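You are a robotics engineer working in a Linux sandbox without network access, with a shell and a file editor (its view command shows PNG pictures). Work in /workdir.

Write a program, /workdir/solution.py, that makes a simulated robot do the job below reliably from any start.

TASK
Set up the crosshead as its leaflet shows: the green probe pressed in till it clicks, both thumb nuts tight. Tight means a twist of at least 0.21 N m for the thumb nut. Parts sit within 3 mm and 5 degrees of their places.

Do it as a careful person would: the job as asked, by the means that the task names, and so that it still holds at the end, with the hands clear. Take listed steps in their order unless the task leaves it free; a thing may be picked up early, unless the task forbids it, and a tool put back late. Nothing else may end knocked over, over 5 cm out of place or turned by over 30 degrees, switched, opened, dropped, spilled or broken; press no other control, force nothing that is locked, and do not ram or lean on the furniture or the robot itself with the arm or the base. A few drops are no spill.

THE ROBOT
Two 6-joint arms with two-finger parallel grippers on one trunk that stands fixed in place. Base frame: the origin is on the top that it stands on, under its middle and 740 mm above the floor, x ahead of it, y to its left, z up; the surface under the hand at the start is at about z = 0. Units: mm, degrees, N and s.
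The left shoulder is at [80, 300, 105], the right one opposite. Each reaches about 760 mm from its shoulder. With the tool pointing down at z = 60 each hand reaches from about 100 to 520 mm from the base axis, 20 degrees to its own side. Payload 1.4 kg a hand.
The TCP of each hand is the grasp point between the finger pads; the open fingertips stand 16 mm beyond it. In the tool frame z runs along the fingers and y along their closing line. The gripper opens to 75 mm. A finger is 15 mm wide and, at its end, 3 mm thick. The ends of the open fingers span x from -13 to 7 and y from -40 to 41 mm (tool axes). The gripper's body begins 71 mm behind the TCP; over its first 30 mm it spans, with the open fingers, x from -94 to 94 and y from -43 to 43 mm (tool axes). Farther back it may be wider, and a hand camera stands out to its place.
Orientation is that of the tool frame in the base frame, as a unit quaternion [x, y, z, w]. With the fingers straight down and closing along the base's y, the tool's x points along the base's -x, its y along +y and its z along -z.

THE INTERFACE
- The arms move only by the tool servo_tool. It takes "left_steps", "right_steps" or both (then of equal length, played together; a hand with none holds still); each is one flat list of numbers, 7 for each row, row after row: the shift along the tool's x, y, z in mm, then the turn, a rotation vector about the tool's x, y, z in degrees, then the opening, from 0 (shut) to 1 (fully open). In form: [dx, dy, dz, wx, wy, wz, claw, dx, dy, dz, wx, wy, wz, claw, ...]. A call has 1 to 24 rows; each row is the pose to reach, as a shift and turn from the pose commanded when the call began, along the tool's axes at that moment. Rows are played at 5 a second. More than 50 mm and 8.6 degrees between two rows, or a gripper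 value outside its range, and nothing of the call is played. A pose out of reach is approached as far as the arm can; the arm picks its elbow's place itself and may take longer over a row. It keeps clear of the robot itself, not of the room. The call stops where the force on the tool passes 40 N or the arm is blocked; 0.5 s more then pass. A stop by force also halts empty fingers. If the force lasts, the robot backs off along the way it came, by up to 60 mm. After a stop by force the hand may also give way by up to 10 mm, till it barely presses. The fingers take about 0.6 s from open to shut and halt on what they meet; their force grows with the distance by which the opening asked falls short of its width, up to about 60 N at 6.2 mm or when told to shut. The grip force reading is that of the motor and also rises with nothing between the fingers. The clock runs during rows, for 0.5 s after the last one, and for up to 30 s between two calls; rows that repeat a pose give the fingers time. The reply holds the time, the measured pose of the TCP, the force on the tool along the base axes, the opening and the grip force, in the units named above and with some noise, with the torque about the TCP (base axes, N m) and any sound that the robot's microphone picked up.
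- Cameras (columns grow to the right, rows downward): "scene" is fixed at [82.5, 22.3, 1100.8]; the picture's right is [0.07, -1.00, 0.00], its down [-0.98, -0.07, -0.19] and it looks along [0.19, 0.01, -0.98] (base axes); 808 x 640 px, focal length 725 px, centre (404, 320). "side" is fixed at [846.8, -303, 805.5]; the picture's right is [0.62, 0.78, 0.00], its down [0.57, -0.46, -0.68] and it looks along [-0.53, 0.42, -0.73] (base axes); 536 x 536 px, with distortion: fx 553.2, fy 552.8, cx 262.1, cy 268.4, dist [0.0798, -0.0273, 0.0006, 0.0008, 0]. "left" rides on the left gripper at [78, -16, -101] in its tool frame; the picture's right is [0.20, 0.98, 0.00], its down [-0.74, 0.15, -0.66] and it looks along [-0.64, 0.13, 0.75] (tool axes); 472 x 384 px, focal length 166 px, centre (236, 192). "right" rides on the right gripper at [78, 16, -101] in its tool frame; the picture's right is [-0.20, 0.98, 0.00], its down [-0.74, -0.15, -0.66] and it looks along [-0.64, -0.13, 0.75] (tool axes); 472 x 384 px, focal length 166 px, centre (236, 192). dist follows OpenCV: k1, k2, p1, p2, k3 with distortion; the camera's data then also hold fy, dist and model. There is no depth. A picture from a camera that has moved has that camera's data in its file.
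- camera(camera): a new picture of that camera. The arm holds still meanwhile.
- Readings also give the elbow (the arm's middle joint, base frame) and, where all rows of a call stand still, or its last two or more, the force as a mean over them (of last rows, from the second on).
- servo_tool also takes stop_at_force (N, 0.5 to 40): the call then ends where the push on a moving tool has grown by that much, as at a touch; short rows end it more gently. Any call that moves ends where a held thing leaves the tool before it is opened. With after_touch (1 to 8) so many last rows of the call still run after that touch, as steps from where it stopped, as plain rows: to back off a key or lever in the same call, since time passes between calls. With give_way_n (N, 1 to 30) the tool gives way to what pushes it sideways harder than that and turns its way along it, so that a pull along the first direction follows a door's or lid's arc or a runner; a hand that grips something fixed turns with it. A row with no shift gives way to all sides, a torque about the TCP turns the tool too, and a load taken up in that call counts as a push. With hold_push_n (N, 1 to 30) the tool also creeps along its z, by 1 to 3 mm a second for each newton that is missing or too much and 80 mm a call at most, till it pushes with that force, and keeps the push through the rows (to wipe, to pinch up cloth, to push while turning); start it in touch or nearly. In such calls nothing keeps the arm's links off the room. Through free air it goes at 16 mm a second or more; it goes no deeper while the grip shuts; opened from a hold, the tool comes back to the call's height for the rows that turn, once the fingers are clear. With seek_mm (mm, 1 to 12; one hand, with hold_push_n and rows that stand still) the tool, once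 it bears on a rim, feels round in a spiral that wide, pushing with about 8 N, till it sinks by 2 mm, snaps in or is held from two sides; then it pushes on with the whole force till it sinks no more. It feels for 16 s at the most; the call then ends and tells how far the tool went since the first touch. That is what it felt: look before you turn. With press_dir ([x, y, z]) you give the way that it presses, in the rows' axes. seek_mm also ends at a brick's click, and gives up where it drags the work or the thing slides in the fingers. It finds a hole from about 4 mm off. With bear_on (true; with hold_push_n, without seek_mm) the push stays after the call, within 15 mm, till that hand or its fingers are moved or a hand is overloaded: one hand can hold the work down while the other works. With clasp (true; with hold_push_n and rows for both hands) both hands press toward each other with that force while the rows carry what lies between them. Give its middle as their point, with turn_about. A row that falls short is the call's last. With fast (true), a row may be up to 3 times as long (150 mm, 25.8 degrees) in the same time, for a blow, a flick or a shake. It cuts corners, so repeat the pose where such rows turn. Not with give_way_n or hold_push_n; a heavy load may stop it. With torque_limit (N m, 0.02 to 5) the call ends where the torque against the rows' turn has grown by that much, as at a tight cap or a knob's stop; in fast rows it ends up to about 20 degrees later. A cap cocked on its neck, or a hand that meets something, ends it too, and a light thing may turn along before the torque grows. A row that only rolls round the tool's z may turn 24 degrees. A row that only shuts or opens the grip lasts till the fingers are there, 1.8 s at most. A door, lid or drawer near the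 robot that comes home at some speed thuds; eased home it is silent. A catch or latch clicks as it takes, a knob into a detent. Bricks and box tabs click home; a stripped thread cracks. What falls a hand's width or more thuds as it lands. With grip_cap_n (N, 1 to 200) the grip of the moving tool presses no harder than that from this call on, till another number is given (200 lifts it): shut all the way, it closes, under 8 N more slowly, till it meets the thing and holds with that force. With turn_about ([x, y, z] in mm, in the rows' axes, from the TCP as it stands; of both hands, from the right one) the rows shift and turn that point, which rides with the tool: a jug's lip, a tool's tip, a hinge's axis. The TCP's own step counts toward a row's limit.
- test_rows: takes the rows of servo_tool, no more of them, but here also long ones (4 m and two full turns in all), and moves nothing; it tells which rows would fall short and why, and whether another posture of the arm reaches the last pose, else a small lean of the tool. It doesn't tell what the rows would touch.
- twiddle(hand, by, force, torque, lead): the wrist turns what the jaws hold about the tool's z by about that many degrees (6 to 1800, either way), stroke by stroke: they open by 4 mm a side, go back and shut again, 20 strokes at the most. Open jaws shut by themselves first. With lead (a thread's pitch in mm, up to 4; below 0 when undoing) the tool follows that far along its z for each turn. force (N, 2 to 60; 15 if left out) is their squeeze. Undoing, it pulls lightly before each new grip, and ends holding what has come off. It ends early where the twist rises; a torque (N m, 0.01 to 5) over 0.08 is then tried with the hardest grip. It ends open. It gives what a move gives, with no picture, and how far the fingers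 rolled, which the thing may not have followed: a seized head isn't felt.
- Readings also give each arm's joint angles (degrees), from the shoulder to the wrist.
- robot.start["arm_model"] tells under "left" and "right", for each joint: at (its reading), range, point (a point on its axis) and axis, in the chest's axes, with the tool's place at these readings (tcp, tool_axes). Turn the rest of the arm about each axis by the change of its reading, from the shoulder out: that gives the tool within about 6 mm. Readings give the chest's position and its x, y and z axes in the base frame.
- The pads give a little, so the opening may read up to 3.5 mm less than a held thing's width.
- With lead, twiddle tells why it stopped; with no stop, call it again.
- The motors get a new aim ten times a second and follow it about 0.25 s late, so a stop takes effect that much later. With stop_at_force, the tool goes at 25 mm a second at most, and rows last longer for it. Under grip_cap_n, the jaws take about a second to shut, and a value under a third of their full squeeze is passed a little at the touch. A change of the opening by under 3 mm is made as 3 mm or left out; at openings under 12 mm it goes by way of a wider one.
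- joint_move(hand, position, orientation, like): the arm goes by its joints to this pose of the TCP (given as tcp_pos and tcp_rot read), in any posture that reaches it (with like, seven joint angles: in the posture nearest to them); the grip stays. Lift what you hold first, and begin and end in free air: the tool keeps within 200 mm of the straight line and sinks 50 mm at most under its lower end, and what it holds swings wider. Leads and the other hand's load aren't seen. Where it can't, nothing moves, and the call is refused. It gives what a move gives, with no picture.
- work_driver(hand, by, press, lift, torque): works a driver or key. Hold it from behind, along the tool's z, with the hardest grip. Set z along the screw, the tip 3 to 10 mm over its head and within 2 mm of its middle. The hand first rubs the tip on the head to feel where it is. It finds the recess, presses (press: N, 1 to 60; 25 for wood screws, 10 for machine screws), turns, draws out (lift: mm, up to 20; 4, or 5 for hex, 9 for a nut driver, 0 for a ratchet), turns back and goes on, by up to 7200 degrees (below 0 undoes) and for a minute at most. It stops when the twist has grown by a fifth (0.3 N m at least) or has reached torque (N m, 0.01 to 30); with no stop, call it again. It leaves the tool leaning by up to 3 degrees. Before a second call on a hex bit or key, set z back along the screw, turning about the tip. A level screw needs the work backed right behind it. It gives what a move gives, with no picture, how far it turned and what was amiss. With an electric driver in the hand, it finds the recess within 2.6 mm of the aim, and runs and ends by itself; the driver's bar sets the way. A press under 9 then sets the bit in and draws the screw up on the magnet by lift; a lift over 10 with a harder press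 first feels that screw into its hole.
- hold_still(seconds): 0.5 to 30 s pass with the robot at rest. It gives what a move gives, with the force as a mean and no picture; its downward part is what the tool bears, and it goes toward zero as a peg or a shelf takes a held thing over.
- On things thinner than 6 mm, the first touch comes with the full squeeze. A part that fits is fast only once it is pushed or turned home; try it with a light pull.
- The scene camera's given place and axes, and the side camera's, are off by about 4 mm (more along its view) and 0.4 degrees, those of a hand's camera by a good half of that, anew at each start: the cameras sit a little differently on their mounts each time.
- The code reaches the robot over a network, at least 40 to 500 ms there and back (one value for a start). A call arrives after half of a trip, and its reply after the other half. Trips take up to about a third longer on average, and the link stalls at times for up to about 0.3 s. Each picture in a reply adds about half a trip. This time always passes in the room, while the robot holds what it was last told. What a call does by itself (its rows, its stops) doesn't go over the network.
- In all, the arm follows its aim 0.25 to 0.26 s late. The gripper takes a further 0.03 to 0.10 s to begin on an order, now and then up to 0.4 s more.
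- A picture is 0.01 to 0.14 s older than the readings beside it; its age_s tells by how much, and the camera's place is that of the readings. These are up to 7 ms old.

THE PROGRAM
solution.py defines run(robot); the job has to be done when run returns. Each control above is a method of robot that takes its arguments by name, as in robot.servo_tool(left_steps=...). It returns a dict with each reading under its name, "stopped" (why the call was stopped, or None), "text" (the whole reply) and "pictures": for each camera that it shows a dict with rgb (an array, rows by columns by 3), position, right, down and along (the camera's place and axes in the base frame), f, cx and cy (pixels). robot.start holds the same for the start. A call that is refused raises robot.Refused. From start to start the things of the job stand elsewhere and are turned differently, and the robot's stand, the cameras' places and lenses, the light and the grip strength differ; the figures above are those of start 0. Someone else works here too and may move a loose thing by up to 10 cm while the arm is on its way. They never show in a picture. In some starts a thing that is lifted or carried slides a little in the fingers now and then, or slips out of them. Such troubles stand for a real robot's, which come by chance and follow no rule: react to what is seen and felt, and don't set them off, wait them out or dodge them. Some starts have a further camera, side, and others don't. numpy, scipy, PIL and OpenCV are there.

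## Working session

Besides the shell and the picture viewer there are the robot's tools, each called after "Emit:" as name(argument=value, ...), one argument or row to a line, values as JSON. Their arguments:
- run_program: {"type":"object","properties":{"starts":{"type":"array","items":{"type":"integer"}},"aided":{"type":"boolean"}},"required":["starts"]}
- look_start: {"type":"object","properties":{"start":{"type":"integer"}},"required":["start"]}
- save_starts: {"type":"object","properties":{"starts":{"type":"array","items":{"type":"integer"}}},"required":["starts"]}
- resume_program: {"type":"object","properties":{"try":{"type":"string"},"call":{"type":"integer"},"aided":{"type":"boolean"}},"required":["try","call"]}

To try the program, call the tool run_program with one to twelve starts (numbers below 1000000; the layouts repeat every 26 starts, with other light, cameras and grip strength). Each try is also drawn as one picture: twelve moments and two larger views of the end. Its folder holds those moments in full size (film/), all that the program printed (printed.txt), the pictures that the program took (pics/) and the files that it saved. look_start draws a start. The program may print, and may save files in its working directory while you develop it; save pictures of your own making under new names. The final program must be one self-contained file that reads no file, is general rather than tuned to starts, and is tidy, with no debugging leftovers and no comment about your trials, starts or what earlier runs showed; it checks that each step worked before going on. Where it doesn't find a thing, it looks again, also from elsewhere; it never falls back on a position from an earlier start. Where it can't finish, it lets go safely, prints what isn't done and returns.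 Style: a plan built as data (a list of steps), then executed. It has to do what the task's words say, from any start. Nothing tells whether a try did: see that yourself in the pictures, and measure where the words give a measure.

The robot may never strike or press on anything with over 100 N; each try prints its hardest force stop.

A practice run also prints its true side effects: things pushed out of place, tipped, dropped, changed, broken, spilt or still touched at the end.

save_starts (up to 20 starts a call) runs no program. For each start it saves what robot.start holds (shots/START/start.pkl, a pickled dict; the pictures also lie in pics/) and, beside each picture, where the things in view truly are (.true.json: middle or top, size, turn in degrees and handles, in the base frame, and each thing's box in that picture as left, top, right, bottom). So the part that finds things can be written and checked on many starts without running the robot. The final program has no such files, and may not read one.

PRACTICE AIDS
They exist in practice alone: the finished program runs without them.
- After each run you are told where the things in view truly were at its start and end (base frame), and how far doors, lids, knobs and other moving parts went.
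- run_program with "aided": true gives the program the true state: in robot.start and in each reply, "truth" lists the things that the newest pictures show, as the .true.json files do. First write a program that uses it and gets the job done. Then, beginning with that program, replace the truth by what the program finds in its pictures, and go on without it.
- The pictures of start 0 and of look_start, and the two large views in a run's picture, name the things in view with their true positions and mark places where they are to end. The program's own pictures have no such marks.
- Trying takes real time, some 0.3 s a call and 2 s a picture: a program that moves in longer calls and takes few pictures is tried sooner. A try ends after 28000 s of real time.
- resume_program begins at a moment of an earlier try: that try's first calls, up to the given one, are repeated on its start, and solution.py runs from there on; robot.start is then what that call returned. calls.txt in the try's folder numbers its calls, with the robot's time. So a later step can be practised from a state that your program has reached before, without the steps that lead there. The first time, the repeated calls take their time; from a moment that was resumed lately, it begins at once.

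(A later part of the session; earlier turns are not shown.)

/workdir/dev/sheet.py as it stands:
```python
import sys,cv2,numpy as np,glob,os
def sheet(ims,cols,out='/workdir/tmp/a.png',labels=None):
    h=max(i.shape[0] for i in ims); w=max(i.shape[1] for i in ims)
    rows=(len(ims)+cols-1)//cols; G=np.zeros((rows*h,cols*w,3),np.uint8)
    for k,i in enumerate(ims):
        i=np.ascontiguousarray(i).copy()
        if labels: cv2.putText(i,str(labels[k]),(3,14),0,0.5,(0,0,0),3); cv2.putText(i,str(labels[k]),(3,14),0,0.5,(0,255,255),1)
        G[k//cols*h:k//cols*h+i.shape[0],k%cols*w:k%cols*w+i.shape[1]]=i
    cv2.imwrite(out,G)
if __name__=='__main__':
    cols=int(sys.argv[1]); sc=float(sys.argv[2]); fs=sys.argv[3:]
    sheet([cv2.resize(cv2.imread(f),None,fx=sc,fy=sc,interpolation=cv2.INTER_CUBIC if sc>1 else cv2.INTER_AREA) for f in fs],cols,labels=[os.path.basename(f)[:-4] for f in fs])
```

```bash
cd /workdir && sed -n 555,915p solution.py
```

```text
TIP = 16.0
FINGER = np.array([(-66, -94, 13, 38), (-52, -94, 12, 30), (-40, -62, 11, 22), (-20, -38, 9, 14),
                   (0, -20, 7.5, 7.5), (TIP, -6, 6.5, 3)])  # z, back edge, front edge, thickness
FINGER_EDGES = [((5.6, 2.7, 16), (6.1, 7.4, -12), 12), ((-5.2, 0, 16), (-19.2, 0, 0), 8),
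                ((-19.2, 0, 0), (-26.9, 0, -12), 5), ((5.6, 0, 16), (5.6, 2.7, 16), 2), ((5.6, 0, 16), (-5.2, 0, 16), 4)]


class Jaws:
    """The palm and the fingers at some opening, as a shape in the tool's frame."""

    middle, reach = np.array([-35.0, 0.0, -45.0]), 110.0

    def __init__(self, opening):
        self.half = opening / 2

    @staticmethod
    def profile(z):
        return [np.interp(z, FINGER[:, 0], FINGER[:, k]) for k in (1, 2, 3)]

    def distance(self, points):
        x, y, z = np.moveaxis(points, -1, 0)
        back, front, thickness = self.profile(z)
        out = np.abs(y) - self.half
        across = np.where(z < FINGER[0, 0], np.abs(y) - 45, np.maximum(-out, out - thickness))
        return np.maximum.reduce([0.75 * (back - x), x - front, across, z - TIP, -100 - z])

    def spheres(self, camera_side):
        """Spheres (x, y, z, r) that hold the whole hand with its camera."""
        found = [(x, y, -86, 25) for x in (-76, -42, -8) for y in (-27, 0, 27)]
        found += [(6, y, -76, 12) for y in (-30, -10, 10, 30)]
        found += [(-44, 0, -120, 38), (-44, 0, -160, 42), (74, 16 * camera_side, -105, 28)]
        found += [(x, 0.2 * x * camera_side, -114, 12) for x in (12, 30, 48)]
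        for z in (14.5, 11, 6, 0, -7, -15, -25, -37, -51):
            back, front, thickness = self.profile(z)
            r = thickness / 2
            found += [(x, side * (self.half + r), z, r + (14.5 - z) / 20)
                      for x in np.linspace(back + r, front - r, 5) for side in (1, -1)]
        return np.array(found, float)


class Fingertips(Jaws):
    """The fingers' outline near their ends, as the hand's camera sees it."""

    def distance(self, points):
        return np.full(points.shape[:-1], 1e3)

    def edges(self, eye):
        points, tangents = [], []
        for (a, b, count), side in itertools.product(FINGER_EDGES, (1, -1)):
            a, b = (np.add((a, b), (0, self.half, 0)) * (1, side, 1))
            points.append(a + (np.arange(count)[:, None] + 0.5) / count * (b - a))
            tangents += [unit(b - a)] * count
        return np.vstack(points), np.array(tangents), np.zeros(len(tangents))


def tool_turn(tilt, heading):
    """The tool's axes with a level closing line, the fingers leaning by `tilt` toward `heading`."""
    return about(2, heading) @ about(1, 180 - np.asarray(tilt, float))


# ---------------------------------------------------------------- moving an arm

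FRICTION_LAG = 0.2  # degrees by which a joint trails its command
STIFFNESS = np.radians([80, 80, 80, 10, 10, 10])  # N m for each degree between a joint and its command
MIDDLE = np.array([30.0, 5, 85, 70, 90, 0])
SAG = np.array([0, 0.015, 0.008, 0, -0.012, 0])  # share by which a joint truly turns more than its motor
MODEL_SPREAD = np.array([2.0] * 6 + [8, 8, 4, 0.7, 0.7, 1] + [0.25] * 3 + [0.005, 0.01, 0.01, 0.01, 0.01, 0.005])


class Trouble(Exception):
    """A step did not go as planned."""


@dataclass
class Sighting:
    """A thing's pose in the hand camera's frame, kept for calibrating the arm."""

    q: np.ndarray
    landmark: Thing
    seen: np.ndarray
    weight: np.ndarray


class Arm:
    """One arm. Postures are the motors' angles; poses are where the tool truly is."""

    def __init__(self, robot, side, both):
        self.robot, self.side, self.both, self.chain = robot, side, both, Chain(robot.start, side)
        self.offsets, self.gains, self.stand, self.sightings = np.zeros(6), 1 + SAG, np.eye(4), []
        self.bias, self.strain = np.zeros(6), np.zeros(6)
        self.opening, self.held, self.grip, self.sounds = OPENING, None, None, set()
        self.failures = []
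        self.read(robot.start)
        self.aim, self.guessing = self.q, False
        camera = camera_pose(robot.start["pictures"][side])
        self.mount = self.given_mount = inverse(self.pose) @ camera
        self.eye = carry(inverse(self.given), camera[:3, 3])

    def read(self, reply):
        self.reply = reply
        self.given = pose(Rotation.from_quat(reply[f"{self.side}_tcp_rot"]).as_matrix(), reply[f"{self.side}_tcp_pos"])
        q = np.array(reply[f"{self.side}_joint angles"])[MOVING_JOINTS]
        back = inverse(self.chain.forward(q))
        J = untwist(back @ self.chain.forward(q + 0.01 * np.eye(6))).T / 0.01
        self.q = q + np.linalg.solve(J.T @ J + np.eye(6), J.T @ untwist(back @ self.given))
        self.width = reply[f"{self.side}_width"]
        self.listen(reply)
        self.force = np.array(reply.get(f"{self.side}_mean force", reply[f"{self.side}_contact_force"]))

    def listen(self, reply):
        self.sounds |= set(re.findall("[a-z]+", str(reply.get("heard", ""))))

    @property
    def pose(self):
        return self.forward(self.q)

    @property
    def foot(self):
        """The middle of the held part's underside."""
        return carry(self.pose, self.grip[:3, 3])

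    @property
    def give(self):
        """By how many degrees the joints may yield to what the arm carries."""
        return 5.0 if self.held and self.held.shape.radius > 20 else 2.0

    @property
    def doubt(self):
        """The extra room that the arm needs while it is hardly calibrated."""
        return max(28 - 14 * len(self.sightings), 0)

    def joints(self, q):
        """The joints' true angles for the motors' angles."""
        return MIDDLE + (q - MIDDLE) * self.gains + self.offsets

    def forward(self, q):
        return self.stand @ self.chain.forward(self.joints(q))

    def posture(self, T):
        return MIDDLE + (self.chain.backward(inverse(self.stand) @ T) - self.offsets - MIDDLE) / self.gains

    def spheres(self, q, opening, load=None):
        """Spheres round the forearm, the hand and points that it carries, for many postures."""
        _, elbow, wrist, motor, T = self.chain.links(self.joints(q))
        local = Jaws(opening).spheres(self.chain.sign)
        if load is not None:
            local = np.vstack([local, np.c_[load, np.zeros(len(load))]])
        hand = local[:, :3] @ np.swapaxes(T[..., :3, :3], -1, -2) + T[..., None, :3, 3]
        fore = elbow[..., None, :] + np.linspace(0, 1, 5)[:, None] * (wrist - elbow)[..., None, :]
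        centres = carry(self.stand, np.concatenate([hand, fore, motor[..., None, :]], -2))
        radii = np.broadcast_to(np.r_[local[:, 3], [48] * 5, 43][:, None], centres.shape[:-1] + (1,))
        return np.concatenate([centres, radii], -1)

    def body(self, q):
        """The spheres of the arm with its fingers and its load as they are now."""
        if self.held:
            return self.spheres(q, self.width, carry(self.grip, self.held.shape.hull))
        return self.spheres(q, self.opening)

    def rows(self, aims):
        rows = untwist(inverse(self.chain.forward(self.aim)) @ self.chain.forward(aims))
        return {f"{self.side}_steps": np.c_[rows, np.full(len(rows), self.opening / OPENING)].ravel().tolist()}

    def reaches(self, T):
        """Whether the robot lets the hand come down to a pose, with a little to spare."""
        inward = unit((self.chain.base - T[:3, 3]) * (1, 1, 0))
        q = self.posture(np.array([raised(T, 50), raised(T, 25), T, shifted(T, 7 * inward - 4 * UP)])) + self.bias
        if self.chain.self_gap(q).min() > 35:
            return True
        aims = np.vstack([np.linspace(self.aim, q[0], 12)[1:-1], q])
        return not np.isnan(aims).any() and "fall short" not in self.robot.test_rows(**self.rows(aims))["text"]

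    def reachable(self, postures):
        if np.isnan(postures).any():
            raise Trouble(f"the {self.side} arm does not reach there")
        return postures

    def paced(self, aims, pace):
        """The postures, with more put between those that lie too far apart for one row."""
        aims = np.vstack([self.aim, aims])
        poses = self.chain.forward(aims)
        steps = untwist(inverse(poses[:-1]) @ poses[1:])
        counts = np.maximum(norm(steps[:, :3], axis=1) / 44, norm(steps[:, 3:], axis=1) / 8) // pace + 1
        return np.vstack([np.linspace(a, b, int(count) + 1)[1:] for a, b, count in zip(aims, aims[1:], counts)])

    def play(self, aims, **options):
        """Commands the motors through postures; returns why the robot stopped, if it did."""
        aims = np.clip(self.reachable(aims), *(self.chain.range + [[0.3], [-0.3]]))
        aims = self.paced(aims, 3 if options.get("fast") else 1)
        for first in range(0, len(aims), 24):
            chunk = aims[first:first + 24]
            self.read(self.robot.servo_tool(**self.rows(chunk), **options))
            self.aim = chunk[-1]
            hindrances = [key for key in self.reply if "out of reach" in key or "leant on" in key]
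            self.failures += [self.pose for key in hindrances if "leant on" in key]
            if stop := self.reply["stopped"] or ", ".join(hindrances):
                for arm in self.both if self.reply["stopped"] else [self]:
                    arm.aim, arm.strain, arm.guessing = arm.q + arm.bias, np.zeros(6), True
                if self.held and "left the tool" in stop:
                    kind, self.held = self.held.kind, None
                    raise Trouble(f"the {kind} slipped out of the fingers")
                return stop
        return None

    def anchor(self):
        """After a stop the command is only guessed; a move in joint space that goes nowhere makes it known again."""
        if not self.guessing:
            return
        self.aim = self.q + self.bias
        T = self.chain.forward(self.aim)
        with contextlib.suppress(self.robot.Refused):
            self.read(self.robot.joint_move(
                hand=self.side, position=T[:3, 3].tolist(), like=np.insert(self.aim, 2, 0).tolist(),
                orientation=Rotation.from_matrix(T[:3, :3]).as_quat().tolist()))
            self.guessing = False

    def follow(self, postures, free=True, **options):
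        """Runs through postures, leading each joint by what friction and load hold it back."""
        aims = []
        for step, q in zip(np.diff([self.q, *self.reachable(postures)], axis=0), postures):
            self.strain = np.clip(self.strain + 0.7 * step, -FRICTION_LAG, FRICTION_LAG)
            aims.append(q + self.bias + self.strain)
        stop = self.play(aims, **options)
        if free and not stop and not self.guessing and self.chain.slack(aims[-1]) > 0.5:
            self.bias = np.clip(self.bias + 0.6 * (postures[-1] - self.q), -self.give, self.give)
        return stop

    def sweep(self, waypoints):
        """Moves smoothly through postures in free air."""
        self.anchor()
        corners, bias = np.array([self.q, *waypoints]), self.bias
        fine = np.vstack([np.linspace(a, b, 40, endpoint=False) for a, b in zip(corners, corners[1:])] + [corners[-1]])
        poses = self.chain.forward(fine)
        steps = untwist(inverse(poses[:-1]) @ poses[1:])
        rows = np.r_[0, np.cumsum(np.maximum(norm(steps[:, :3], axis=1) / 36, norm(steps[:, 3:], axis=1) / 7.5))]
        ticks = np.arange(1, int(rows[-1]) + 4)
        speeds = np.minimum(np.minimum(ticks / 2, ticks[::-1] / 3), 1)
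        marks = np.cumsum(speeds) / speeds.sum() * rows[-1]
        stop = self.follow(np.array([np.interp(marks, rows, joint) for joint in fine.T]).T)
        lag = corners[-1] - self.q
        if np.abs(lag).max() > (2 if stop else 2 + self.give):
            self.bias, self.guessing, low, high = bias, True, self.chain.low, self.chain.high
            stalled = (np.abs(lag) > 4) & ((np.abs(lag) > 3).sum() == 1)
            self.chain.high = np.where(stalled & (lag > 0) & (self.q > high - 16), np.minimum(self.q, high), high)
            self.chain.low = np.where(stalled & (lag < 0) & (self.q < low + 16), np.maximum(self.q, low), low)
            raise Trouble(f"the {self.side} arm fell short: {stop or 'it was held back'}")

    def line(self, T, step=10.0, rest=0, **options):
        """Moves the tool straight to a pose, by `step` mm a row."""
        start = self.pose
        d = untwist(inverse(start) @ T)
        count = int(max(norm(d[:3]) / step, norm(d[3:]) / 5)) + 1
        poses = np.array([between(start, T, min(k / count, 1)) for k in range(1, count + 1 + rest)])
        return self.follow(self.posture(poses), **options)

    def withdraw(self, height):
        """Raises the fingertips straight up, leaning the hand outward as far as the joints need it."""
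        tip = carry(self.pose, TIP * UP)
        across = unit(np.cross(tip - self.chain.base, UP))
        leans = Rotation.from_rotvec(np.arange(0, 31, 2.0)[:, None] * across, degrees=True).as_matrix()
        poses = np.array([raised(turned(self.pose, R, tip), height) for R in leans])
        able = self.chain.slack(self.posture(poses)) > min(2.5, self.chain.slack(self.q) - 0.5)
        if able.any():
            self.line(poses[able.argmax()], 8)
        elif height > 12:
            self.withdraw(height - 10)

    def settle(self, T, point=(0, 0, TIP), tolerance=0.8):
        """Repeats a move until a point of the tool lies about where the pose puts it."""
        bias = self.bias
        for tries_left in range(4, -1, -1):
            miss = norm((carry(self.pose, point) - carry(T, point)) * (1, 1, 0.6))
            if miss < (tolerance * (1.6 - 0.15 * tries_left) if tries_left else 3.5):
                return
            if not tries_left or self.line(T):
                break
        self.bias, self.guessing = bias, True
        raise Trouble(f"the {self.side} hand was held back")

    def levers(self, point):
        """How a point that rides with the tool moves (m) and turns (rad) with each joint (rad)."""
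        moved = self.forward(self.q + 0.01 * np.eye(6)) @ inverse(self.pose)
        turns = Rotation.from_matrix(moved[:, :3, :3]).as_rotvec()
        return np.c_[((moved @ np.r_[point, 1])[:, :3] - point) / 1000, turns] / np.radians(0.01)

    def bear(self, point, down=0.0, torque=0.0, rows=3):
        """Bears down on a point and twists clockwise about it, and lets go of all other strain."""
        aim = self.q + self.bias + self.levers(point) @ (0, 0, -down, 0, 0, -torque) / STIFFNESS
        self.strain = np.zeros(6)
        return self.play(np.linspace(self.aim, aim, max(rows, int(np.abs(aim - self.aim).max() / 2)) + 1)[1:])

    def load(self, point):
        """The force (N) and torque (N m) that the tool puts on a point, by how far the joints are held back."""
        weights = 1 / (STIFFNESS * FRICTION_LAG)
        A = np.vstack([weights[:, None] * self.levers(point), np.diag([0.1, 0.1, 0.05, 3, 3, 0.5])])
        return np.linalg.lstsq(A, np.r_[(self.aim - self.q - self.bias) / FRICTION_LAG, np.zeros(6)], rcond=None)[0]

    def set_opening(self, opening, **options):
        self.opening = float(np.clip(opening, 0, OPENING))
        self.play([self.aim], **options)

    def look(self):
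        """A view from the hand's camera, taken anew if the arm had not yet come to rest."""
        for _ in range(3):
            reply = self.robot.camera(camera=self.side)
            picture = reply["pictures"][self.side]
            self.listen(reply)
            if norm(carry(self.given, self.eye) - picture["position"]) < 2.5:
                break
            self.read(self.robot.hold_still(seconds=0.5))
        else:
            self.eye = carry(inverse(self.given), picture["position"])
        return View(picture, self.pose @ self.mount, [(Jaws(self.width), self.pose)])

    def find_mount(self, view):
        """Places the camera on the hand by where the fingertips show in its picture."""
        view.T, hiders, view.hiders = self.given_mount, view.hiders, []
        guesses = pose(p=np.array(list(itertools.product(range(-7, 8), range(-6, 7), (-4, 0, 4))), float))
        fit = search_shape(view, Fingertips(self.width), np.eye(4), np.array([3, 3, 3, 0, 0, 0]), guesses)
        if fit.agreement > 0.85:
            self.mount = self.given_mount = inverse(fit.T) @ self.given_mount
        view.T, view.hiders = self.pose @ self.mount, hiders
        return fit.agreement > 0.85

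    def calibrate(self, view, landmark, fit):
        """Fits the joints' offsets and the arm's stand to all that its camera has seen."""
        eye = carry(inverse(fit.pivot), view.T[:3, 3])
        doubt = np.linalg.inv(fit.information + 1e-3 * np.eye(6))
        doubt += np.diag([0.3] * 3 + [0.2 if landmark.kind == "block" else 30] * 3) ** 2
        doubt[:3, :3] += np.outer(eye, eye) * (0.2 / landmark.shape.radius) ** 2
        weight = np.linalg.cholesky(np.linalg.inv(doubt)).T
        self.sightings.append(Sighting(self.q, landmark, inverse(view.T) @ fit.pivot, weight))

        marks = list(dict.fromkeys(s.landmark for s in self.sightings))
        index = [marks.index(s.landmark) for s in self.sightings]
        q, seen, weights = (np.array([getattr(s, k) for s in self.sightings]) for k in ("q", "seen", "weight"))
        places = np.array([s.landmark.T for s in self.sightings])
        play = np.array([(0.01,) * 3 if m.kind == "block" else (8, 8, 0.5) for m in marks])
        foot = pose(p=self.chain.base)

        def errors(x):
            offsets, stand, lean, gains, moves = np.split(x * np.r_[MODEL_SPREAD, play.ravel()], (6, 12, 15, 21))
            self.offsets, self.gains = offsets, 1 + SAG + gains
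            self.stand, self.mount = foot @ twist(stand) @ inverse(foot), twist([0, 0, 0, *lean]) @ self.given_mount
            misses = untwist(inverse(self.forward(q) @ self.mount @ seen) @ pose(p=moves.reshape(-1, 3)[index]) @ places)
            misses = (weights @ misses[..., None])[..., 0]
            return np.r_[(misses / (1 + (misses ** 2).sum(1, keepdims=True) / 25) ** 0.25).ravel(), x]

        errors(least_squares(errors, np.zeros(len(MODEL_SPREAD) + play.size), method="lm", xtol=1e-4).x)
        view.T, view.hiders = self.pose @ self.mount, [(Jaws(self.width), self.pose)]
        if len(self.sightings) == 6:
            low, high = self.chain.range + [[-2], [2]] - self.offsets
            self.chain.low, self.chain.high = np.maximum(self.chain.low, low), np.minimum(self.chain.high, high)


# ---------------------------------------------------------------- finding things by their colours

TABLE_COLOUR = np.array([0.66, 1.0, 0.83], np.float32)
BACKDROPS = ("table", "ground", "dim")
STANDING, LEANING = np.eye(4), pose(about(1, 36))
```

```bash
cd /workdir && python - <<'E'
import cv2,glob,json,os,numpy as np
r='runs/066_start253'
fs=sorted(glob.glob(r+'/pics/*scene.png'),key=lambda f:int(os.path.basename(f).split('_')[0]))[2:]
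T=[]
for f in fs:
    im=cv2.imread(f)[40:200,400:560]; im=cv2.resize(im,None,fx=1.8,fy=1.8,interpolation=cv2.INTER_CUBIC); cv2.putText(im,os.path.basename(f)[:3],(200,280),0,.7,(0,255,255),2); T.append(im)
while len(T)%7: T.append(0*T[0])
cv2.imwrite('tmp/a.png',np.vstack([np.hstack(T[i:i+7]) for i in range(0,len(T),7)]))
E
cat dev/lib.py; ls runs | grep -i "_start\(6\|19\|32\|45\|58\|71\|84\|97\|110\|123\|136\|149\|162\|175\|188\|201\|214\|227\)$"
```

```text
import glob as _g, sys as _s
_s.path.insert(0,'/workdir/dev')
for _f in sorted(_g.glob('/workdir/src/*.py')): exec(compile(open(_f).read(),_f,'exec'))
def dbg(*a): pass
def dbg_fit(*a): pass
import pickle, json, os, glob, time
from sheet import sheet
from x1 import truth, start, loadlog, loadpics
np.set_printoptions(precision=2,suppress=True,linewidth=200)
def overlay(view,items,centre=None,half=40,k=5):
    """items: (shape,T,colour)"""
    c=view.project(carry(items[0][1],UP*items[0][0].height/2)) if centre is None else centre
    M=np.array([[k,0,k*(half-c[0])],[0,k,k*(half-c[1])]],float)
    im=cv2.warpAffine((255*(np.clip(view.rgb,0,255)/255)**.75).astype(np.uint8)[:,:,::-1].copy(),M,(int(2*half*k),int(2*half*k)),flags=cv2.INTER_CUBIC)
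    for sh,T,col in items:
        o=Outline(view,sh,T,[(a,b) for a,b,_ in items if b is not T])
        if len(o.points):
            for p in o.at(T)[0]@M[:,:2].T+M[:,2]: cv2.circle(im,tuple(np.round(p*4).astype(int)),5,col,-1,cv2.LINE_AA,2)
    return im
def loadstate(run,k,s=None):
    import re
    s=int(re.search(r'start(\d+)',run).group(1)) if s is None else s
    import types
    class R: pass
    try: R.start=start(s)
    except Exception: R.start=None
    R.Refused=Exception
    R.test_rows=staticmethod(lambda **k:{'text':''})
    d=dict(SHAPES,BLOCK=BLOCK,RACK=RACK,POST=POST,LEAFLET=LEAFLET,ARM_BASE=ARM_BASE,robot=R,reply=R.start,table=None)
    G=globals()
    class U(pickle.Unpickler):
        def persistent_load(s,k): return d[k]
        def find_class(s,m,n): return G[n] if n in G and n in('Job','Arm','Thing','Chain','Sighting','Seat','Shape','Hold','Step') else super().find_class(m,n)
    return U(open(f'/workdir/runs/{run}/state_{k}.pkl','rb')).load()[0]
def picture_of(run,f,_c={}):
    if run not in _c:
        _c[run]=[(fn,json.load(open(fn))) for fn in sorted(glob.glob(run+'/pics/*[t].json')) if 'true' not in fn]
    c=[(fn,P) for fn,P in _c[run] if norm(np.array(P['position'])-f['given'])<1e-3]
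    if not c: return None
    fn,P=c[0]; P=dict(P,rgb=cv2.imread(fn[:-4]+'png')[:,:,::-1].copy())
    return View(P,f['cam'],[(Jaws(f['width']),f['tool'])])
def angle(a, b): return float(np.degrees(np.arctan2(norm(np.cross(a, b)), a @ b)))
def with_table(job,run,k=1):
    f=sorted(glob.glob('/workdir/runs/%s/pics/*_scene.png'%run))[k]
    P=json.load(open(f[:-3]+'json')); P['rgb']=cv2.imread(f)[:,:,::-1].copy()
    view,maps=job.overview(P); job.table=(view,maps['table'].copy()); job.first_view=view
031_start19
031_start6
032_start19
032_start6
037_start110
037_start123
038_start110
039_start110
040_start110
041_start110
042_start110
044_start136
044_start149
050_start201
056_start214
060_start227
```

View /workdir/tmp/a.png

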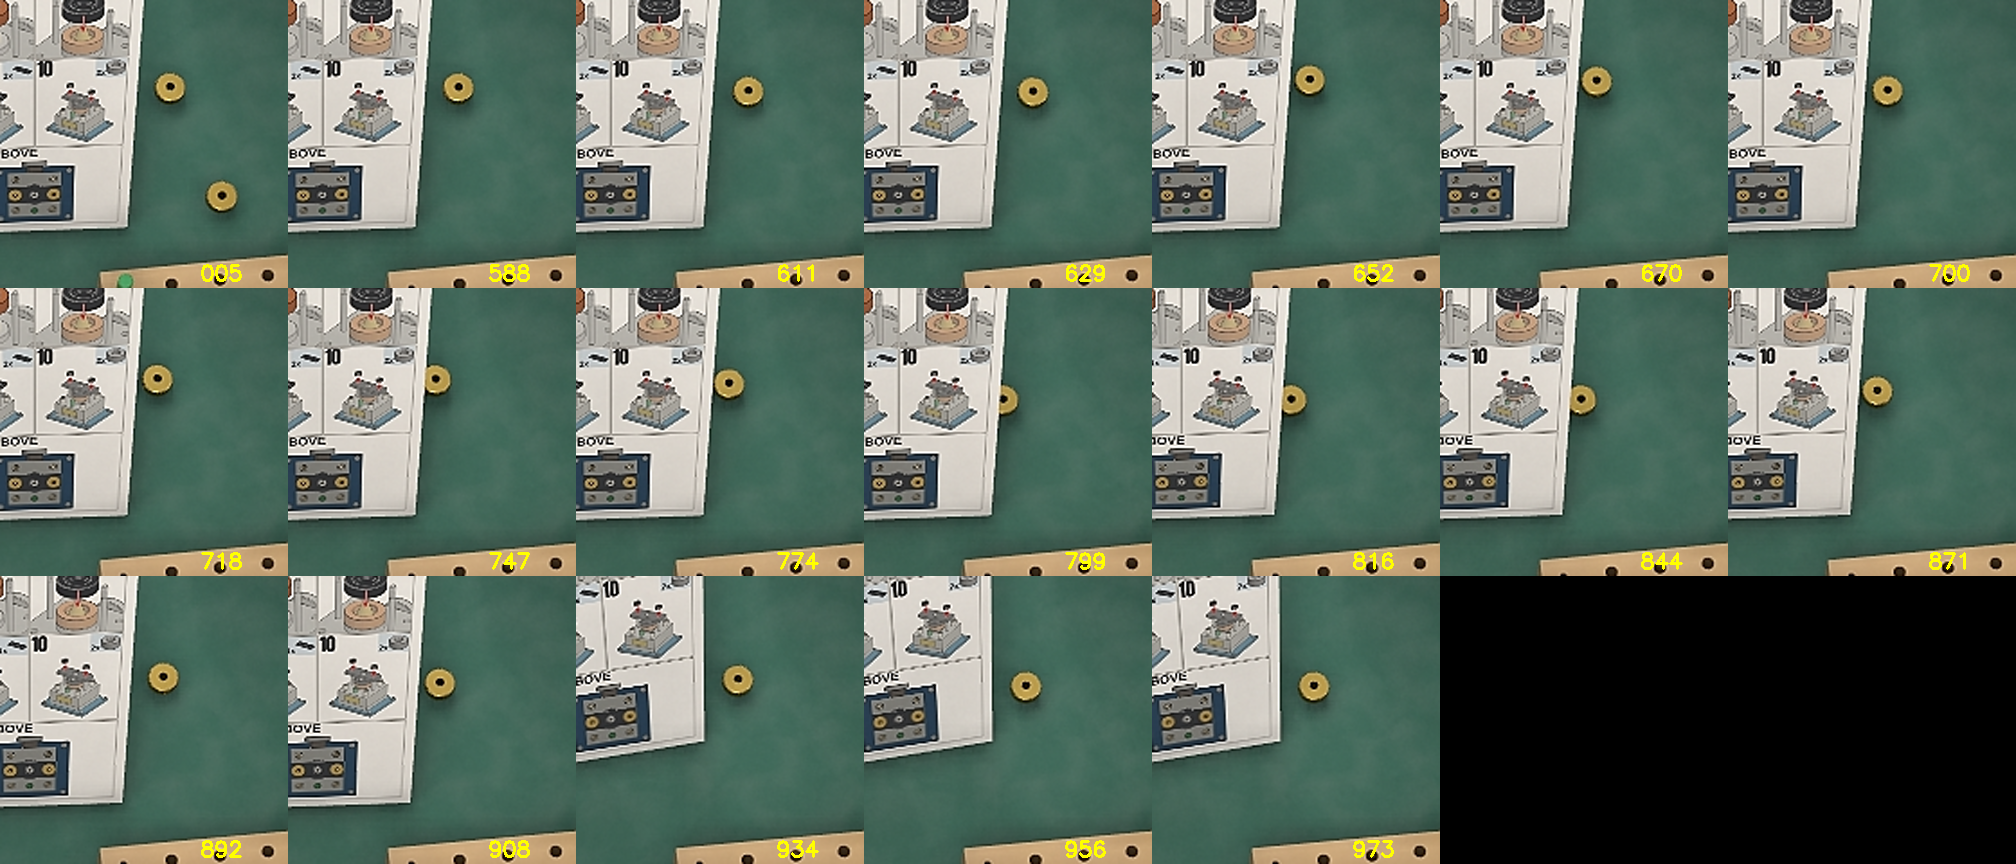

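```bash
cd /workdir && for r in 044_start136 044_start149 050_start201 056_start214 060_start227 037_start123 042_start110; do echo "== $r $(tail -1 runs/$r/calls.txt)"; grep -n -i "rake\|stroke\|trouble\|way out\|relay" runs/$r/log.txt | cut -c1-220 | head -14; done; grep -n "dbg(" src/*.py | cut -c1-210
```

```text
== 044_start136 1091 1658.4 s servo_tool
541:485 t607 strokes right 5.00 113.75 -51.25
545:492 t620 stroke 165.72 27.20 0.04 0.04
546:496 t628 stroke 300.64 27.20 0.13 0.06
547:500 t636 stroke 436.07 27.20 0.15 0.06
548:504 t643 stroke 571.85 27.40 0.12 0.06
549:508 t651 stroke 707.27 27.40 0.13 0.07
550:512 t661 stroke 842.76 27.40 0.10 0.08
551:517 t670 stroke 978.35 27.60 0.03 0.07
552:521 t679 stroke 1113.63 27.40 0.10 0.00
553:526 t688 stroke 1248.89 27.40 0.08 0.02
554:530 t696 stroke 1383.94 27.60 0.10 0.08
555:534 t703 stroke 1519.27 27.60 0.02 0.04
556:538 t711 stroke 1654.29 27.60 0.09 0.03
557:542 t719 stroke 1789.93 27.60 0.05 0.03
== 044_start149 953 1274.2 s servo_tool
601:505 t608 strokes left 0.00 75.07 -84.93
605:512 t620 stroke 160.29 27.20 0.10 0.02
606:517 t629 stroke 294.68 26.90 0.15 0.07
607:521 t636 stroke 430.37 27.40 0.04 0.09
608:525 t644 stroke 565.67 27.30 0.06 0.05
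609:529 t652 stroke 700.54 27.30 0.20 0.07
610:533 t659 stroke 836.38 27.30 0.12 0.07
611:537 t667 stroke 971.41 27.40 0.19 0.04
612:541 t675 stroke 1106.98 27.40 0.13 0.10
613:545 t683 stroke 1242.62 27.50 0.08 0.02
614:549 t690 stroke 1377.78 27.40 0.15 0.05
615:553 t698 stroke 1513.33 27.40 0.10 0.08
616:557 t706 stroke 1648.76 27.40 0.11 0.06
617:561 t714 stroke 1783.71 27.40 0.19 0.09
== 050_start201 991 1766.2 s servo_tool
386:321 t559 TROUBLE the plate slipped out of the fingers
555:469 t783 strokes left 0.00 73.42 -86.58
559:476 t798 stroke 160.48 27.20 0.08 0.02
560:480 t808 stroke 295.36 27.00 0.14 0.05
561:484 t817 stroke 430.98 27.40 0.07 0.07
562:489 t827 stroke 565.76 27.40 0.09 0.10
563:493 t836 stroke 701.14 27.40 0.11 0.05
564:498 t846 stroke 836.11 27.40 0.10 0.08
565:502 t855 stroke 971.78 27.60 0.07 0.10
566:506 t864 stroke 1107.10 27.40 0.13 0.04
567:510 t873 stroke 1242.68 27.40 0.07 0.12
568:514 t882 stroke 1377.90 27.60 0.16 0.06
569:518 t892 stroke 1513.60 27.40 0.05 0.05
570:522 t901 stroke 1648.90 27.60 0.10 0.09
== 056_start214 1081 1757.0 s servo_tool
== 060_start227 990 1497.0 s servo_tool
474:446 t598 strokes left 0.00 71.58 -88.42
478:454 t612 stroke 159.92 28.00 0.16 0.03
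479:458 t620 stroke 295.10 27.80 0.19 0.08
480:462 t628 stroke 430.29 27.40 0.15 0.08
481:466 t636 stroke 565.76 27.40 0.12 0.09
482:470 t644 stroke 701.18 27.20 0.09 0.03
483:474 t652 stroke 836.34 27.20 0.16 0.02
484:478 t660 stroke 972.02 27.40 0.05 0.11
485:482 t668 stroke 1107.12 27.60 0.16 0.10
486:486 t676 stroke 1242.24 27.60 0.16 0.05
487:490 t684 stroke 1377.43 27.60 0.21 0.04
488:494 t692 stroke 1513.22 27.60 0.06 0.05
489:498 t700 stroke 1648.62 27.60 0.09 0.04
490:502 t708 stroke 1783.86 27.40 0.10 0.08
== 037_start123 615 1025.2 s servo_tool
547:518 t799 strokes left 0.00 71.86 -88.14
551:525 t816 stroke 160.09 29.20 0.17 0.00
552:529 t826 stroke 295.77 29.00 0.14 0.06
553:533 t834 stroke 431.00 27.30 0.22 0.02
554:537 t844 stroke 566.95 27.30 0.10 0.05
555:541 t853 stroke 702.25 27.30 0.17 0.03
556:545 t862 stroke 837.96 27.50 0.11 0.04
557:549 t871 stroke 973.36 27.50 0.12 0.06
558:553 t880 stroke 1108.79 27.50 0.18 0.10
559:557 t888 stroke 1244.53 27.50 0.12 0.07
560:561 t898 stroke 1379.77 27.50 0.23 0.07
561:566 t908 stroke 1515.10 27.50 0.14 0.07
562:570 t917 stroke 1650.64 27.50 0.19 0.00
563:575 t927 stroke 1785.82 27.50 0.17 0.07
== 042_start110 616 1038.8 s camera
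16:520 t0 rake right 70.88 -170.34 -173.47 [ 0.87  0.15 -0.46] [0.37 0.41 0.83]
44:530 t822 rake right 59.67 180.00 -158.91 [ 0.84  0.07 -0.54] [0.47 0.38 0.79]
59:546 t861 rake right 39.13 -150.00 -155.08 [ 0.79 -0.   -0.61] [0.57 0.34 0.75]
73:560 t896 rake right 40.07 180.00 -157.10 [ 0.79 -0.   -0.61] [0.39 0.76 0.51]
92:574 t932 rake right 27.20 -150.00 -149.29 [ 0.75 -0.14 -0.64] [0.55 0.68 0.49]
109:591 t970 rake right 28.25 180.00 177.99 [ 0.69 -0.13 -0.71] [0.69 0.38 0.61]
126:605 t1005 rake right 25.08 150.00 150.40 [ 0.72 -0.27 -0.64] [0.53 0.8  0.26]
src/e_arm.py:156:        dbg("anchored", self.guessing, self.q, self.aim)
src/e_arm.py:181:        dbg("swept", self.side, self.q, self.aim - self.q, self.pose[:3, 3] - self.forward(corners[-1])[:3, 3], self.held is not None)
src/e_arm.py:252:            dbg("unsteady", carry(self.given, self.eye) - picture["position"])
src/g_planning.py:149:    dbg("option", arm.side, pull, depth, totals[best], slope[able][best])
src/h_work.py:71:        dbg("above", x, y, self.foot - seat.entry * UP)
src/h_work.py:73:        dbg("peck", self.foot - seat.entry * UP, arm.load(arm.foot))
src/h_work.py:85:            dbg("sank", self.foot - seat.entry * UP, arm.load(arm.foot))
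src/h_work.py:103:            dbg("stopped at", self.foot, self.drift)
src/h_work.py:112:            dbg("slid", self.foot - seat.entry * UP)
src/h_work.py:170:            dbg("twist", self.heading, self.arm.width, twists[-1], self.arm.reply[self.arm.side + "_wrist_torque"][2])
src/i_job.py:56:            dbg("unfold", gaps)
src/i_job.py:133:                dbg("block", [f.agreement for f in fits], darkness)
src/i_job.py:140:                    dbg(look.kind, score, T[:2, 3], bearing(T[:, 0]))
src/i_job.py:183:            dbg("found", len(chosen), "of", sum(missing.values()), *[(t.kind, round(float(t.trust), 2), t.place[:2].round().tolist()) for t in chosen])
src/i_job.py:244:                    dbg("calibrated", arm.side, mounted, arm.offsets, 100 * (arm.gains - 1), untwist(arm.stand), arm.mount[:3, 3])
src/i_job.py:276:        dbg("sighted", thing.kind, (view.T @ seen)[:3, 3], fit.T[:3, 3], fit.agreement)
src/i_job.py:296:                dbg("examined", part.kind, *[(round(t.trust, 2), t.place.round().tolist(), round(bearing(t.T[:, 2]))) for t in seen[-1]])
src/i_job.py:358:        dbg("verified", seat.kind, fits[best].agreement, fits[best].count, heights[best] - expected, [f.agreement for f in fits])
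src/i_job.py:421:        dbg("hold", thing.kind, arm.side, hold.cost, "tilt", round(np.degrees(np.arctan2(hold.grip[0, 2], -hold.grip[2, 2]))), carry(hold.grip, TIP * UP), *[round(bearing(s[:, 1]) - 90) for s i
src/i_job.py:428:        dbg("at grasp", untwist(inverse(T) @ arm.pose), arm.force)
src/i_job.py:430:        dbg("shut", arm.width, arm.reply[arm.side + "_finger_force"], untwist(inverse(T) @ arm.pose), arm.force)
src/i_job.py:477:        dbg("set down", T[:3, 3], bearing(T[:, 0]), [r[0] for r in rated])
src/i_job.py:528:                dbg("stroke", cost, heading)
src/i_job.py:538:        dbg("rake", arm.side, bearing(way[2, :3, 3] - way[0, :3, 3]), way[0, :3, 2], way[0, :3, 1])
src/i_job.py:545:            dbg("dragged", arm.pose[:3, 3] - T[:3, 3])
src/i_job.py:617:        dbg("pushing", arm.side, cost, arm.posture(frame @ tool), (frame @ tool)[:3, 2])
src/i_job.py:634:                dbg("pressed", force, carry(arm.pose, TIP * UP) - top, arm.load(top), arm.force)
src/i_job.py:664:        dbg("strokes", arm.side, tilt, first, last)
src/i_job.py:679:            dbg("stroke", self.turned[seat], wrench.arm.width, wrench.twist, wrench.arm.reply[wrench.arm.side + "_wrist_torque"][2])
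src/i_job.py:726:                dbg("TROUBLE", error, *[__import__("traceback").format_exc()] * isinstance(error, ValueError))grep: runs/056_start214/log.txt: No such file or directory
```

```bash
cd /workdir && sed -n 488,553p solution.py; sed -n 1,20p solution.py; sed -n 1112,1118p solution.py; cat dev/e13.py dev/e12.py; ls runs/060_start227 | grep -v jpg; cat dev/lg.sh
```

```text
HAND = np.array([44.05, 0.0, 166.3])
MOTOR = np.array([-68.0, 0.0, 71.0])  # the middle of the motor that stands out from the wrist
OPENING = 75.0
MOVING_JOINTS = [0, 1, 3, 4, 5, 6]


class Chain:
    """Forward and inverse kinematics of one arm, for one posture or many."""

    def __init__(self, start, side):
        model = start["arm_model"][side]
        self.sign = float(np.sign(model["axis"][0][2]))
        self.base = np.round([*model["point"][0][:2], start["chest position"][2]])
        self.range = np.array(model["range"])[MOVING_JOINTS].T
        self.low, self.high = self.range.copy()  # as far as plans may go

    def links(self, q):
        """The points of the shoulder, the elbow, the wrist and its motor, and the tool's pose."""
        q = np.moveaxis(np.asarray(q, float), -1, 0)
        turn = about(2, self.sign * q[0])
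        shoulder = self.base + SHOULDER_OUT * turn[..., 0]
        elbow = shoulder + UPPER_ARM * (turn @ about(1, q[1]))[..., 2]
        wrist = elbow + turn @ about(1, q[1] + q[2]) @ FOREARM
        pitched = turn @ about(1, q[1] + q[2] + q[3])
        R = pitched @ about(0, self.sign * (q[4] - 90)) @ about(2, self.sign * q[5])
        return shoulder, elbow, wrist, wrist + pitched @ MOTOR, pose(R, wrist + WRIST * pitched[..., 2] + R @ HAND)

    def forward(self, q):
        return self.links(q)[-1]

    def backward(self, T):
        """The joint angles for a tool pose; NaN where the arm is too short."""
        R = T[..., :3, :3]
        x, y, z = np.moveaxis(T[..., :3, 3] - R @ HAND - self.base, -1, 0)
        turn = np.degrees(np.arctan2(y, x))
        M = about(2, -turn) @ R
        yaw = np.degrees(np.arcsin(np.clip(-M[..., 1, 2], -1, 1)))
        pitch = (np.degrees(np.arctan2(M[..., 0, 2], M[..., 2, 2])) + 45) % 360 - 45
        rest = about(0, -yaw) @ about(1, -pitch) @ M
        roll = np.degrees(np.arctan2(rest[..., 1, 0], rest[..., 0, 0]))
        out = np.hypot(x, y) - SHOULDER_OUT - WRIST * np.sin(np.radians(pitch))
        up = z - WRIST * np.cos(np.radians(pitch))
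        fore = norm(FOREARM)
        cosine = (out ** 2 + up ** 2 - UPPER_ARM ** 2 - fore ** 2) / (2 * UPPER_ARM * fore)
        bend = np.arccos(np.where(np.abs(cosine) < 1, cosine, np.nan))
        lean = np.degrees(np.arctan2(out, up) - np.arctan2(fore * np.sin(bend), UPPER_ARM + fore * np.cos(bend)))
        elbow = np.degrees(bend + np.arctan2(-FOREARM[0], FOREARM[2]))
        return np.stack([self.sign * turn, lean, elbow, pitch - lean - elbow,
                         90 + self.sign * yaw, self.sign * roll], -1)

    def slack(self, q):
        """Degrees left to the nearest end of a joint's range or to a straight elbow."""
        room = np.minimum(np.minimum(q - self.low, self.high - q).min(-1), (q[..., 2] - 16) / 3)
        return np.where(np.isnan(room), -90.0, room)

    def self_gap(self, q):
        """Roughly how far the hand keeps from where the robot would halt it for its own or the parked arm."""
        shoulder, elbow, wrist, _, T = self.links(q)
        neighbour = self.base[:2] * (1, -1)
        gaps = [norm(wrist[..., :2] - neighbour, axis=-1) - 130]
        for x, y, z, radius in ((80, 18 * self.sign, -138, 41), (-34, 0, -82, 97)):
            centre = (T @ (x, y, z, 1))[..., :3]
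            gaps += [to_segment(centre, shoulder, elbow) - radius - 35,
                     to_segment(centre, self.base * (1, 1, 0), self.base) - radius - 33,
                     norm(centre[..., :2], axis=-1) - radius, norm(centre[..., :2] - neighbour, axis=-1) - radius - 50]
        return np.min(gaps, 0)
"""Sets up the extrusion crosshead as its leaflet shows.

Units are mm, degrees, N and s. A pose is a 4 x 4 matrix in the base frame.
"""
import contextlib
import functools
import itertools
import re
from dataclasses import dataclass, field, replace

import cv2
import numpy as np
from scipy.optimize import least_squares
from scipy.spatial.transform import Rotation

# ---------------------------------------------------------------- geometry

UP = np.array([0.0, 0.0, 1.0])
norm = np.linalg.norm

    inner = carry(inverse(a.T) @ b.T, (b.shape.hull - b.shape.middle) * 0.7 + b.shape.middle)
    return a.shape.distance(inner).min() < 0 or norm((a.place - b.place)[:2]) < (32 if a.kind == b.kind else 15)


# ---------------------------------------------------------------- planning grasps and ways

GRIPS = {  # width between the pads; height of the fingertips over the part's foot, from above and from below
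def _first(job,run):
    import glob,json
    f=sorted(glob.glob('/workdir/runs/%s/pics/*_scene.png'%run))[1]
    P=json.load(open(f[:-3]+'json')); P['rgb']=cv2.imread(f)[:,:,::-1].copy(); job.first_view=View(P,camera_pose(P))
def devrun(robot):
    run,k0,k1,kind=('060_start225',5,6,'sleeve') if robot.start['clock']<145 else ('060_start229',7,12,'ring')
    job=_load(robot,'/workdir/runs/%s/state_%d.pkl'%(run,k0)); _first(job,run); job.doubts=[]
    job.seated={next(s.arguments[0] for s in PLAN if s.arguments and isinstance(s.arguments[0],Seat) and s.arguments[0].place==k.place):v for k,v in job.seated.items()}
    job.turned={}; job.origins={}
    if kind=='sleeve': job.origins['sleeve']=job.known('sleeve')[0].place; job.upset.add(kind)
    for a in job.arms: a.read(robot.start); a.guessing=True; a.opening=a.width; a.anchor()
    job.find_parts(kind)
    for k in range(k0,k1):
        r=job.perform(PLAN[k]); dbg('RESULT',k,r)
        if r: break
    job.clear_way(); job.picture('scene')
import time as _t
_T0=_t.time(); _reach=Job.reach_for
def _rf(self,seat):
    if _t.time()-_T0>300: raise SystemExit('too long')
    return _reach(self,seat)
Job.reach_for=_rf
_take=Job.take
def _tk(self,hold):
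    if _t.time()-_T0>420: raise SystemExit('too long')
    return _take(self,hold)
Job.take=_tk
_rake=Job.rake
def _rk(self,thing):
    if _t.time()-_T0>300: raise SystemExit('too long')
    return _rake(self,thing)
Job.rake=_rk
def _first(job,run):
    import glob,json
    f=sorted(glob.glob('/workdir/runs/%s/pics/*_scene.png'%run))[1]
    P=json.load(open(f[:-3]+'json')); P['rgb']=cv2.imread(f)[:,:,::-1].copy(); job.first_view=View(P,camera_pose(P))
_settle=Arm.settle
def _s(arm,T,*a,**k):
    try: _settle(arm,T,*a,**k)
    except Trouble:
        dbg('HELD',arm.q,arm.posture(T)-arm.q,arm.aim-arm.q,'gap',arm.chain.self_gap(arm.q),arm.chain.self_gap(arm.posture(T)),arm.force); raise
Arm.settle=_s
def devrun(robot):
    run='057_start222'
    job=_load(robot,'/workdir/runs/%s/state_16.pkl'%run); _first(job,'056_start222'); job.doubts=[]
    job.seated={next(s.arguments[0] for s in PLAN if s.arguments and isinstance(s.arguments[0],Seat) and s.arguments[0].place==k.place):v for k,v in job.seated.items()}
    job.turned={}
    for a in job.arms: a.read(robot.start); a.guessing=True; a.opening=a.width; a.anchor()
    job.find_parts('plate')
    for k in range(16,21):
        r=job.perform(PLAN[k]); dbg('RESULT',k,r)
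        if r: break
    job.clear_way(); job.picture('scene')
calls.txt
film
film.png
fits.pkl
log.txt
pics
printed.txt
solution.py
state_0.pkl
state_1.pkl
state_10.pkl
state_11.pkl
state_12.pkl
state_13.pkl
state_14.pkl
state_15.pkl
state_16.pkl
state_17.pkl
state_18.pkl
state_19.pkl
state_2.pkl
state_20.pkl
state_21.pkl
state_22.pkl
state_23.pkl
state_24.pkl
state_25.pkl
state_26.pkl
state_27.pkl
state_28.pkl
state_3.pkl
state_4.pkl
state_5.pkl
state_6.pkl
state_7.pkl
state_8.pkl
state_9.pkl
#!/bin/bash
# lg.sh [run] : compact log
r=${1:-$(ls -d /workdir/runs/*|tail -1)}; [ -d "$r" ] || r=$(ls -d /workdir/runs/$1*|tail -1)
grep -v -E " (found|calibrated) |stops so far|^left_|^right_|changed by as much" $r/log.txt | sed -E 's/ +/ /g; s/\[ /[/g; s/Step\(kind=//' | cut -c1-${W:-220}
```

```bash
cd /workdir && for r in 044_start136 044_start149 050_start201 060_start227 042_start110; do echo "== $r"; grep -E " (rake|TROUBLE|STATE 2[0-9]|hold nut|sighted nut|set down|dragged|leaflet) " runs/$r/log.txt | sed -E 's/ +/ /g' | cut -c1-170 | awk '/STATE 22/{p=1} p||/leaflet/' | head -36; done
```

```text
== 044_start136
3 t12 leaflet 1.12 [562.67 -26.25] 42.00
13 t36 TRUTH crosshead leaflet [631. 45. 133.] 0
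766 t1252 STATE 22 call 766
829 t1369 STATE 23 call 829
943 t1501 STATE 24 call 943
1075 t1635 STATE 25 call 1075
1090 t1653 STATE 26 call 1090
== 044_start149
3 t12 leaflet 1.10 [552.95 291.51] -3.00
13 t46 TRUTH crosshead leaflet [653. 283. 133.] 0
672 t913 STATE 22 call 672
735 t1028 STATE 23 call 735
849 t1159 STATE 24 call 849
929 t1244 STATE 25 call 929
951 t1268 STATE 26 call 951
== 050_start201
3 t12 leaflet 1.10 [561.44 293.55] -3.00
8 t32 TRUTH crosshead leaflet [653. 283. 133.] 0
632 t1202 TRUTH crosshead leaflet [654. 287. 133.] 0
671 t1252 STATE 22 call 671
741 t1405 STATE 23 call 741
868 t1592 STATE 24 call 868
975 t1737 STATE 25 call 975
989 t1759 STATE 26 call 989
== 060_start227
3 t11 leaflet 1.10 [561.47 282.81] -3.00
510 t719 STATE 22 call 510
511 t719 STATE 23 call 511
511 t719 rake right 36.94 -150.00 -176.51 [ 0.42 0.64 -0.64] [-0.49 -0.43 -0.75]
516 t747 sighted nut [689.11 17.88 -1.07] [688.78 16.97 -0.01] 0.95
522 t752 sighted nut [699.3 18.08 0.33] [699.29 18.7 0. ] 0.63
523 t754 TROUBLE the right arm does not reach there
535 t789 rake right 38.98 -150.00 -179.38 [ 0.66 0.48 -0.57] [0.46 0.34 0.82]
537 t809 sighted nut [688.94 12.86 -0.07] [688.87 12.88 -0. ] 0.97
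539 t813 sighted nut [692.41 13.61 -2.16] [690.62 14.04 -0.01] 0.92
545 t821 dragged [ 1.17 -0.59 -2.52]
546 t824 dragged [3.41 1.92 1.06]
547 t828 dragged [4.01 2.47 3.26]
558 t860 rake right 35.70 -150.00 -151.93 [ 0.64 0.47 -0.61] [0.49 0.36 0.79]
560 t879 sighted nut [683.7 10.14 -0.43] [683.33 10.1 -0. ] 0.98
566 t885 sighted nut [685.03 13.44 0.31] [685.25 13.4 0. ] 0.95
571 t892 TROUBLE the right hand was held back
584 t926 rake right 37.74 -150.00 -148.39 [ 0.72 0.44 -0.54] [-0.11 0.83 0.54]
586 t944 sighted nut [680.21 9.01 2.59] [683.42 9.69 0.02] 0.90
588 t948 sighted nut [683.03 12.63 0.88] [684.7 12.44 0.06] 0.82
594 t956 dragged [ 1.49 1.15 -3.73]
595 t959 dragged [ 3.99 2.49 -0.4 ]
596 t962 dragged [4.75 3.79 4.82]
607 t995 hold nut right 17.77 tilt 50 [4.66 0. 9.71] 15 bank 0.17
609 t1000 sighted nut [672.41 6.59 0.93] [674.09 6.74 0.01] 0.89
611 t1003 sighted nut [674.45 5.15 0.05] [674.34 5.19 -0.03] 0.81
621 t1011 set down [160. 180. 0.] 80.00 [6.41]
636 t1031 hold nut right 6.77 tilt 45 [3.89 0. 9.39] -250 60 bank 0.00
638 t1034 sighted nut [162.61 182.73 0.73] [162.68 183.64 0.01] 0.99
640 t1036 sighted nut [163.52 181.31 0.1 ] [163.55 181.39 0.01] 0.98
707 t1104 STATE 24 call 707
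776 t1238 STATE 25 call 776
887 t1376 STATE 26 call 887
966 t1464 STATE 27 call 966
988 t1491 STATE 28 call 988
== 042_start110
522 t804 TRUTH crosshead leaflet [631. 45. 133.] 0
```

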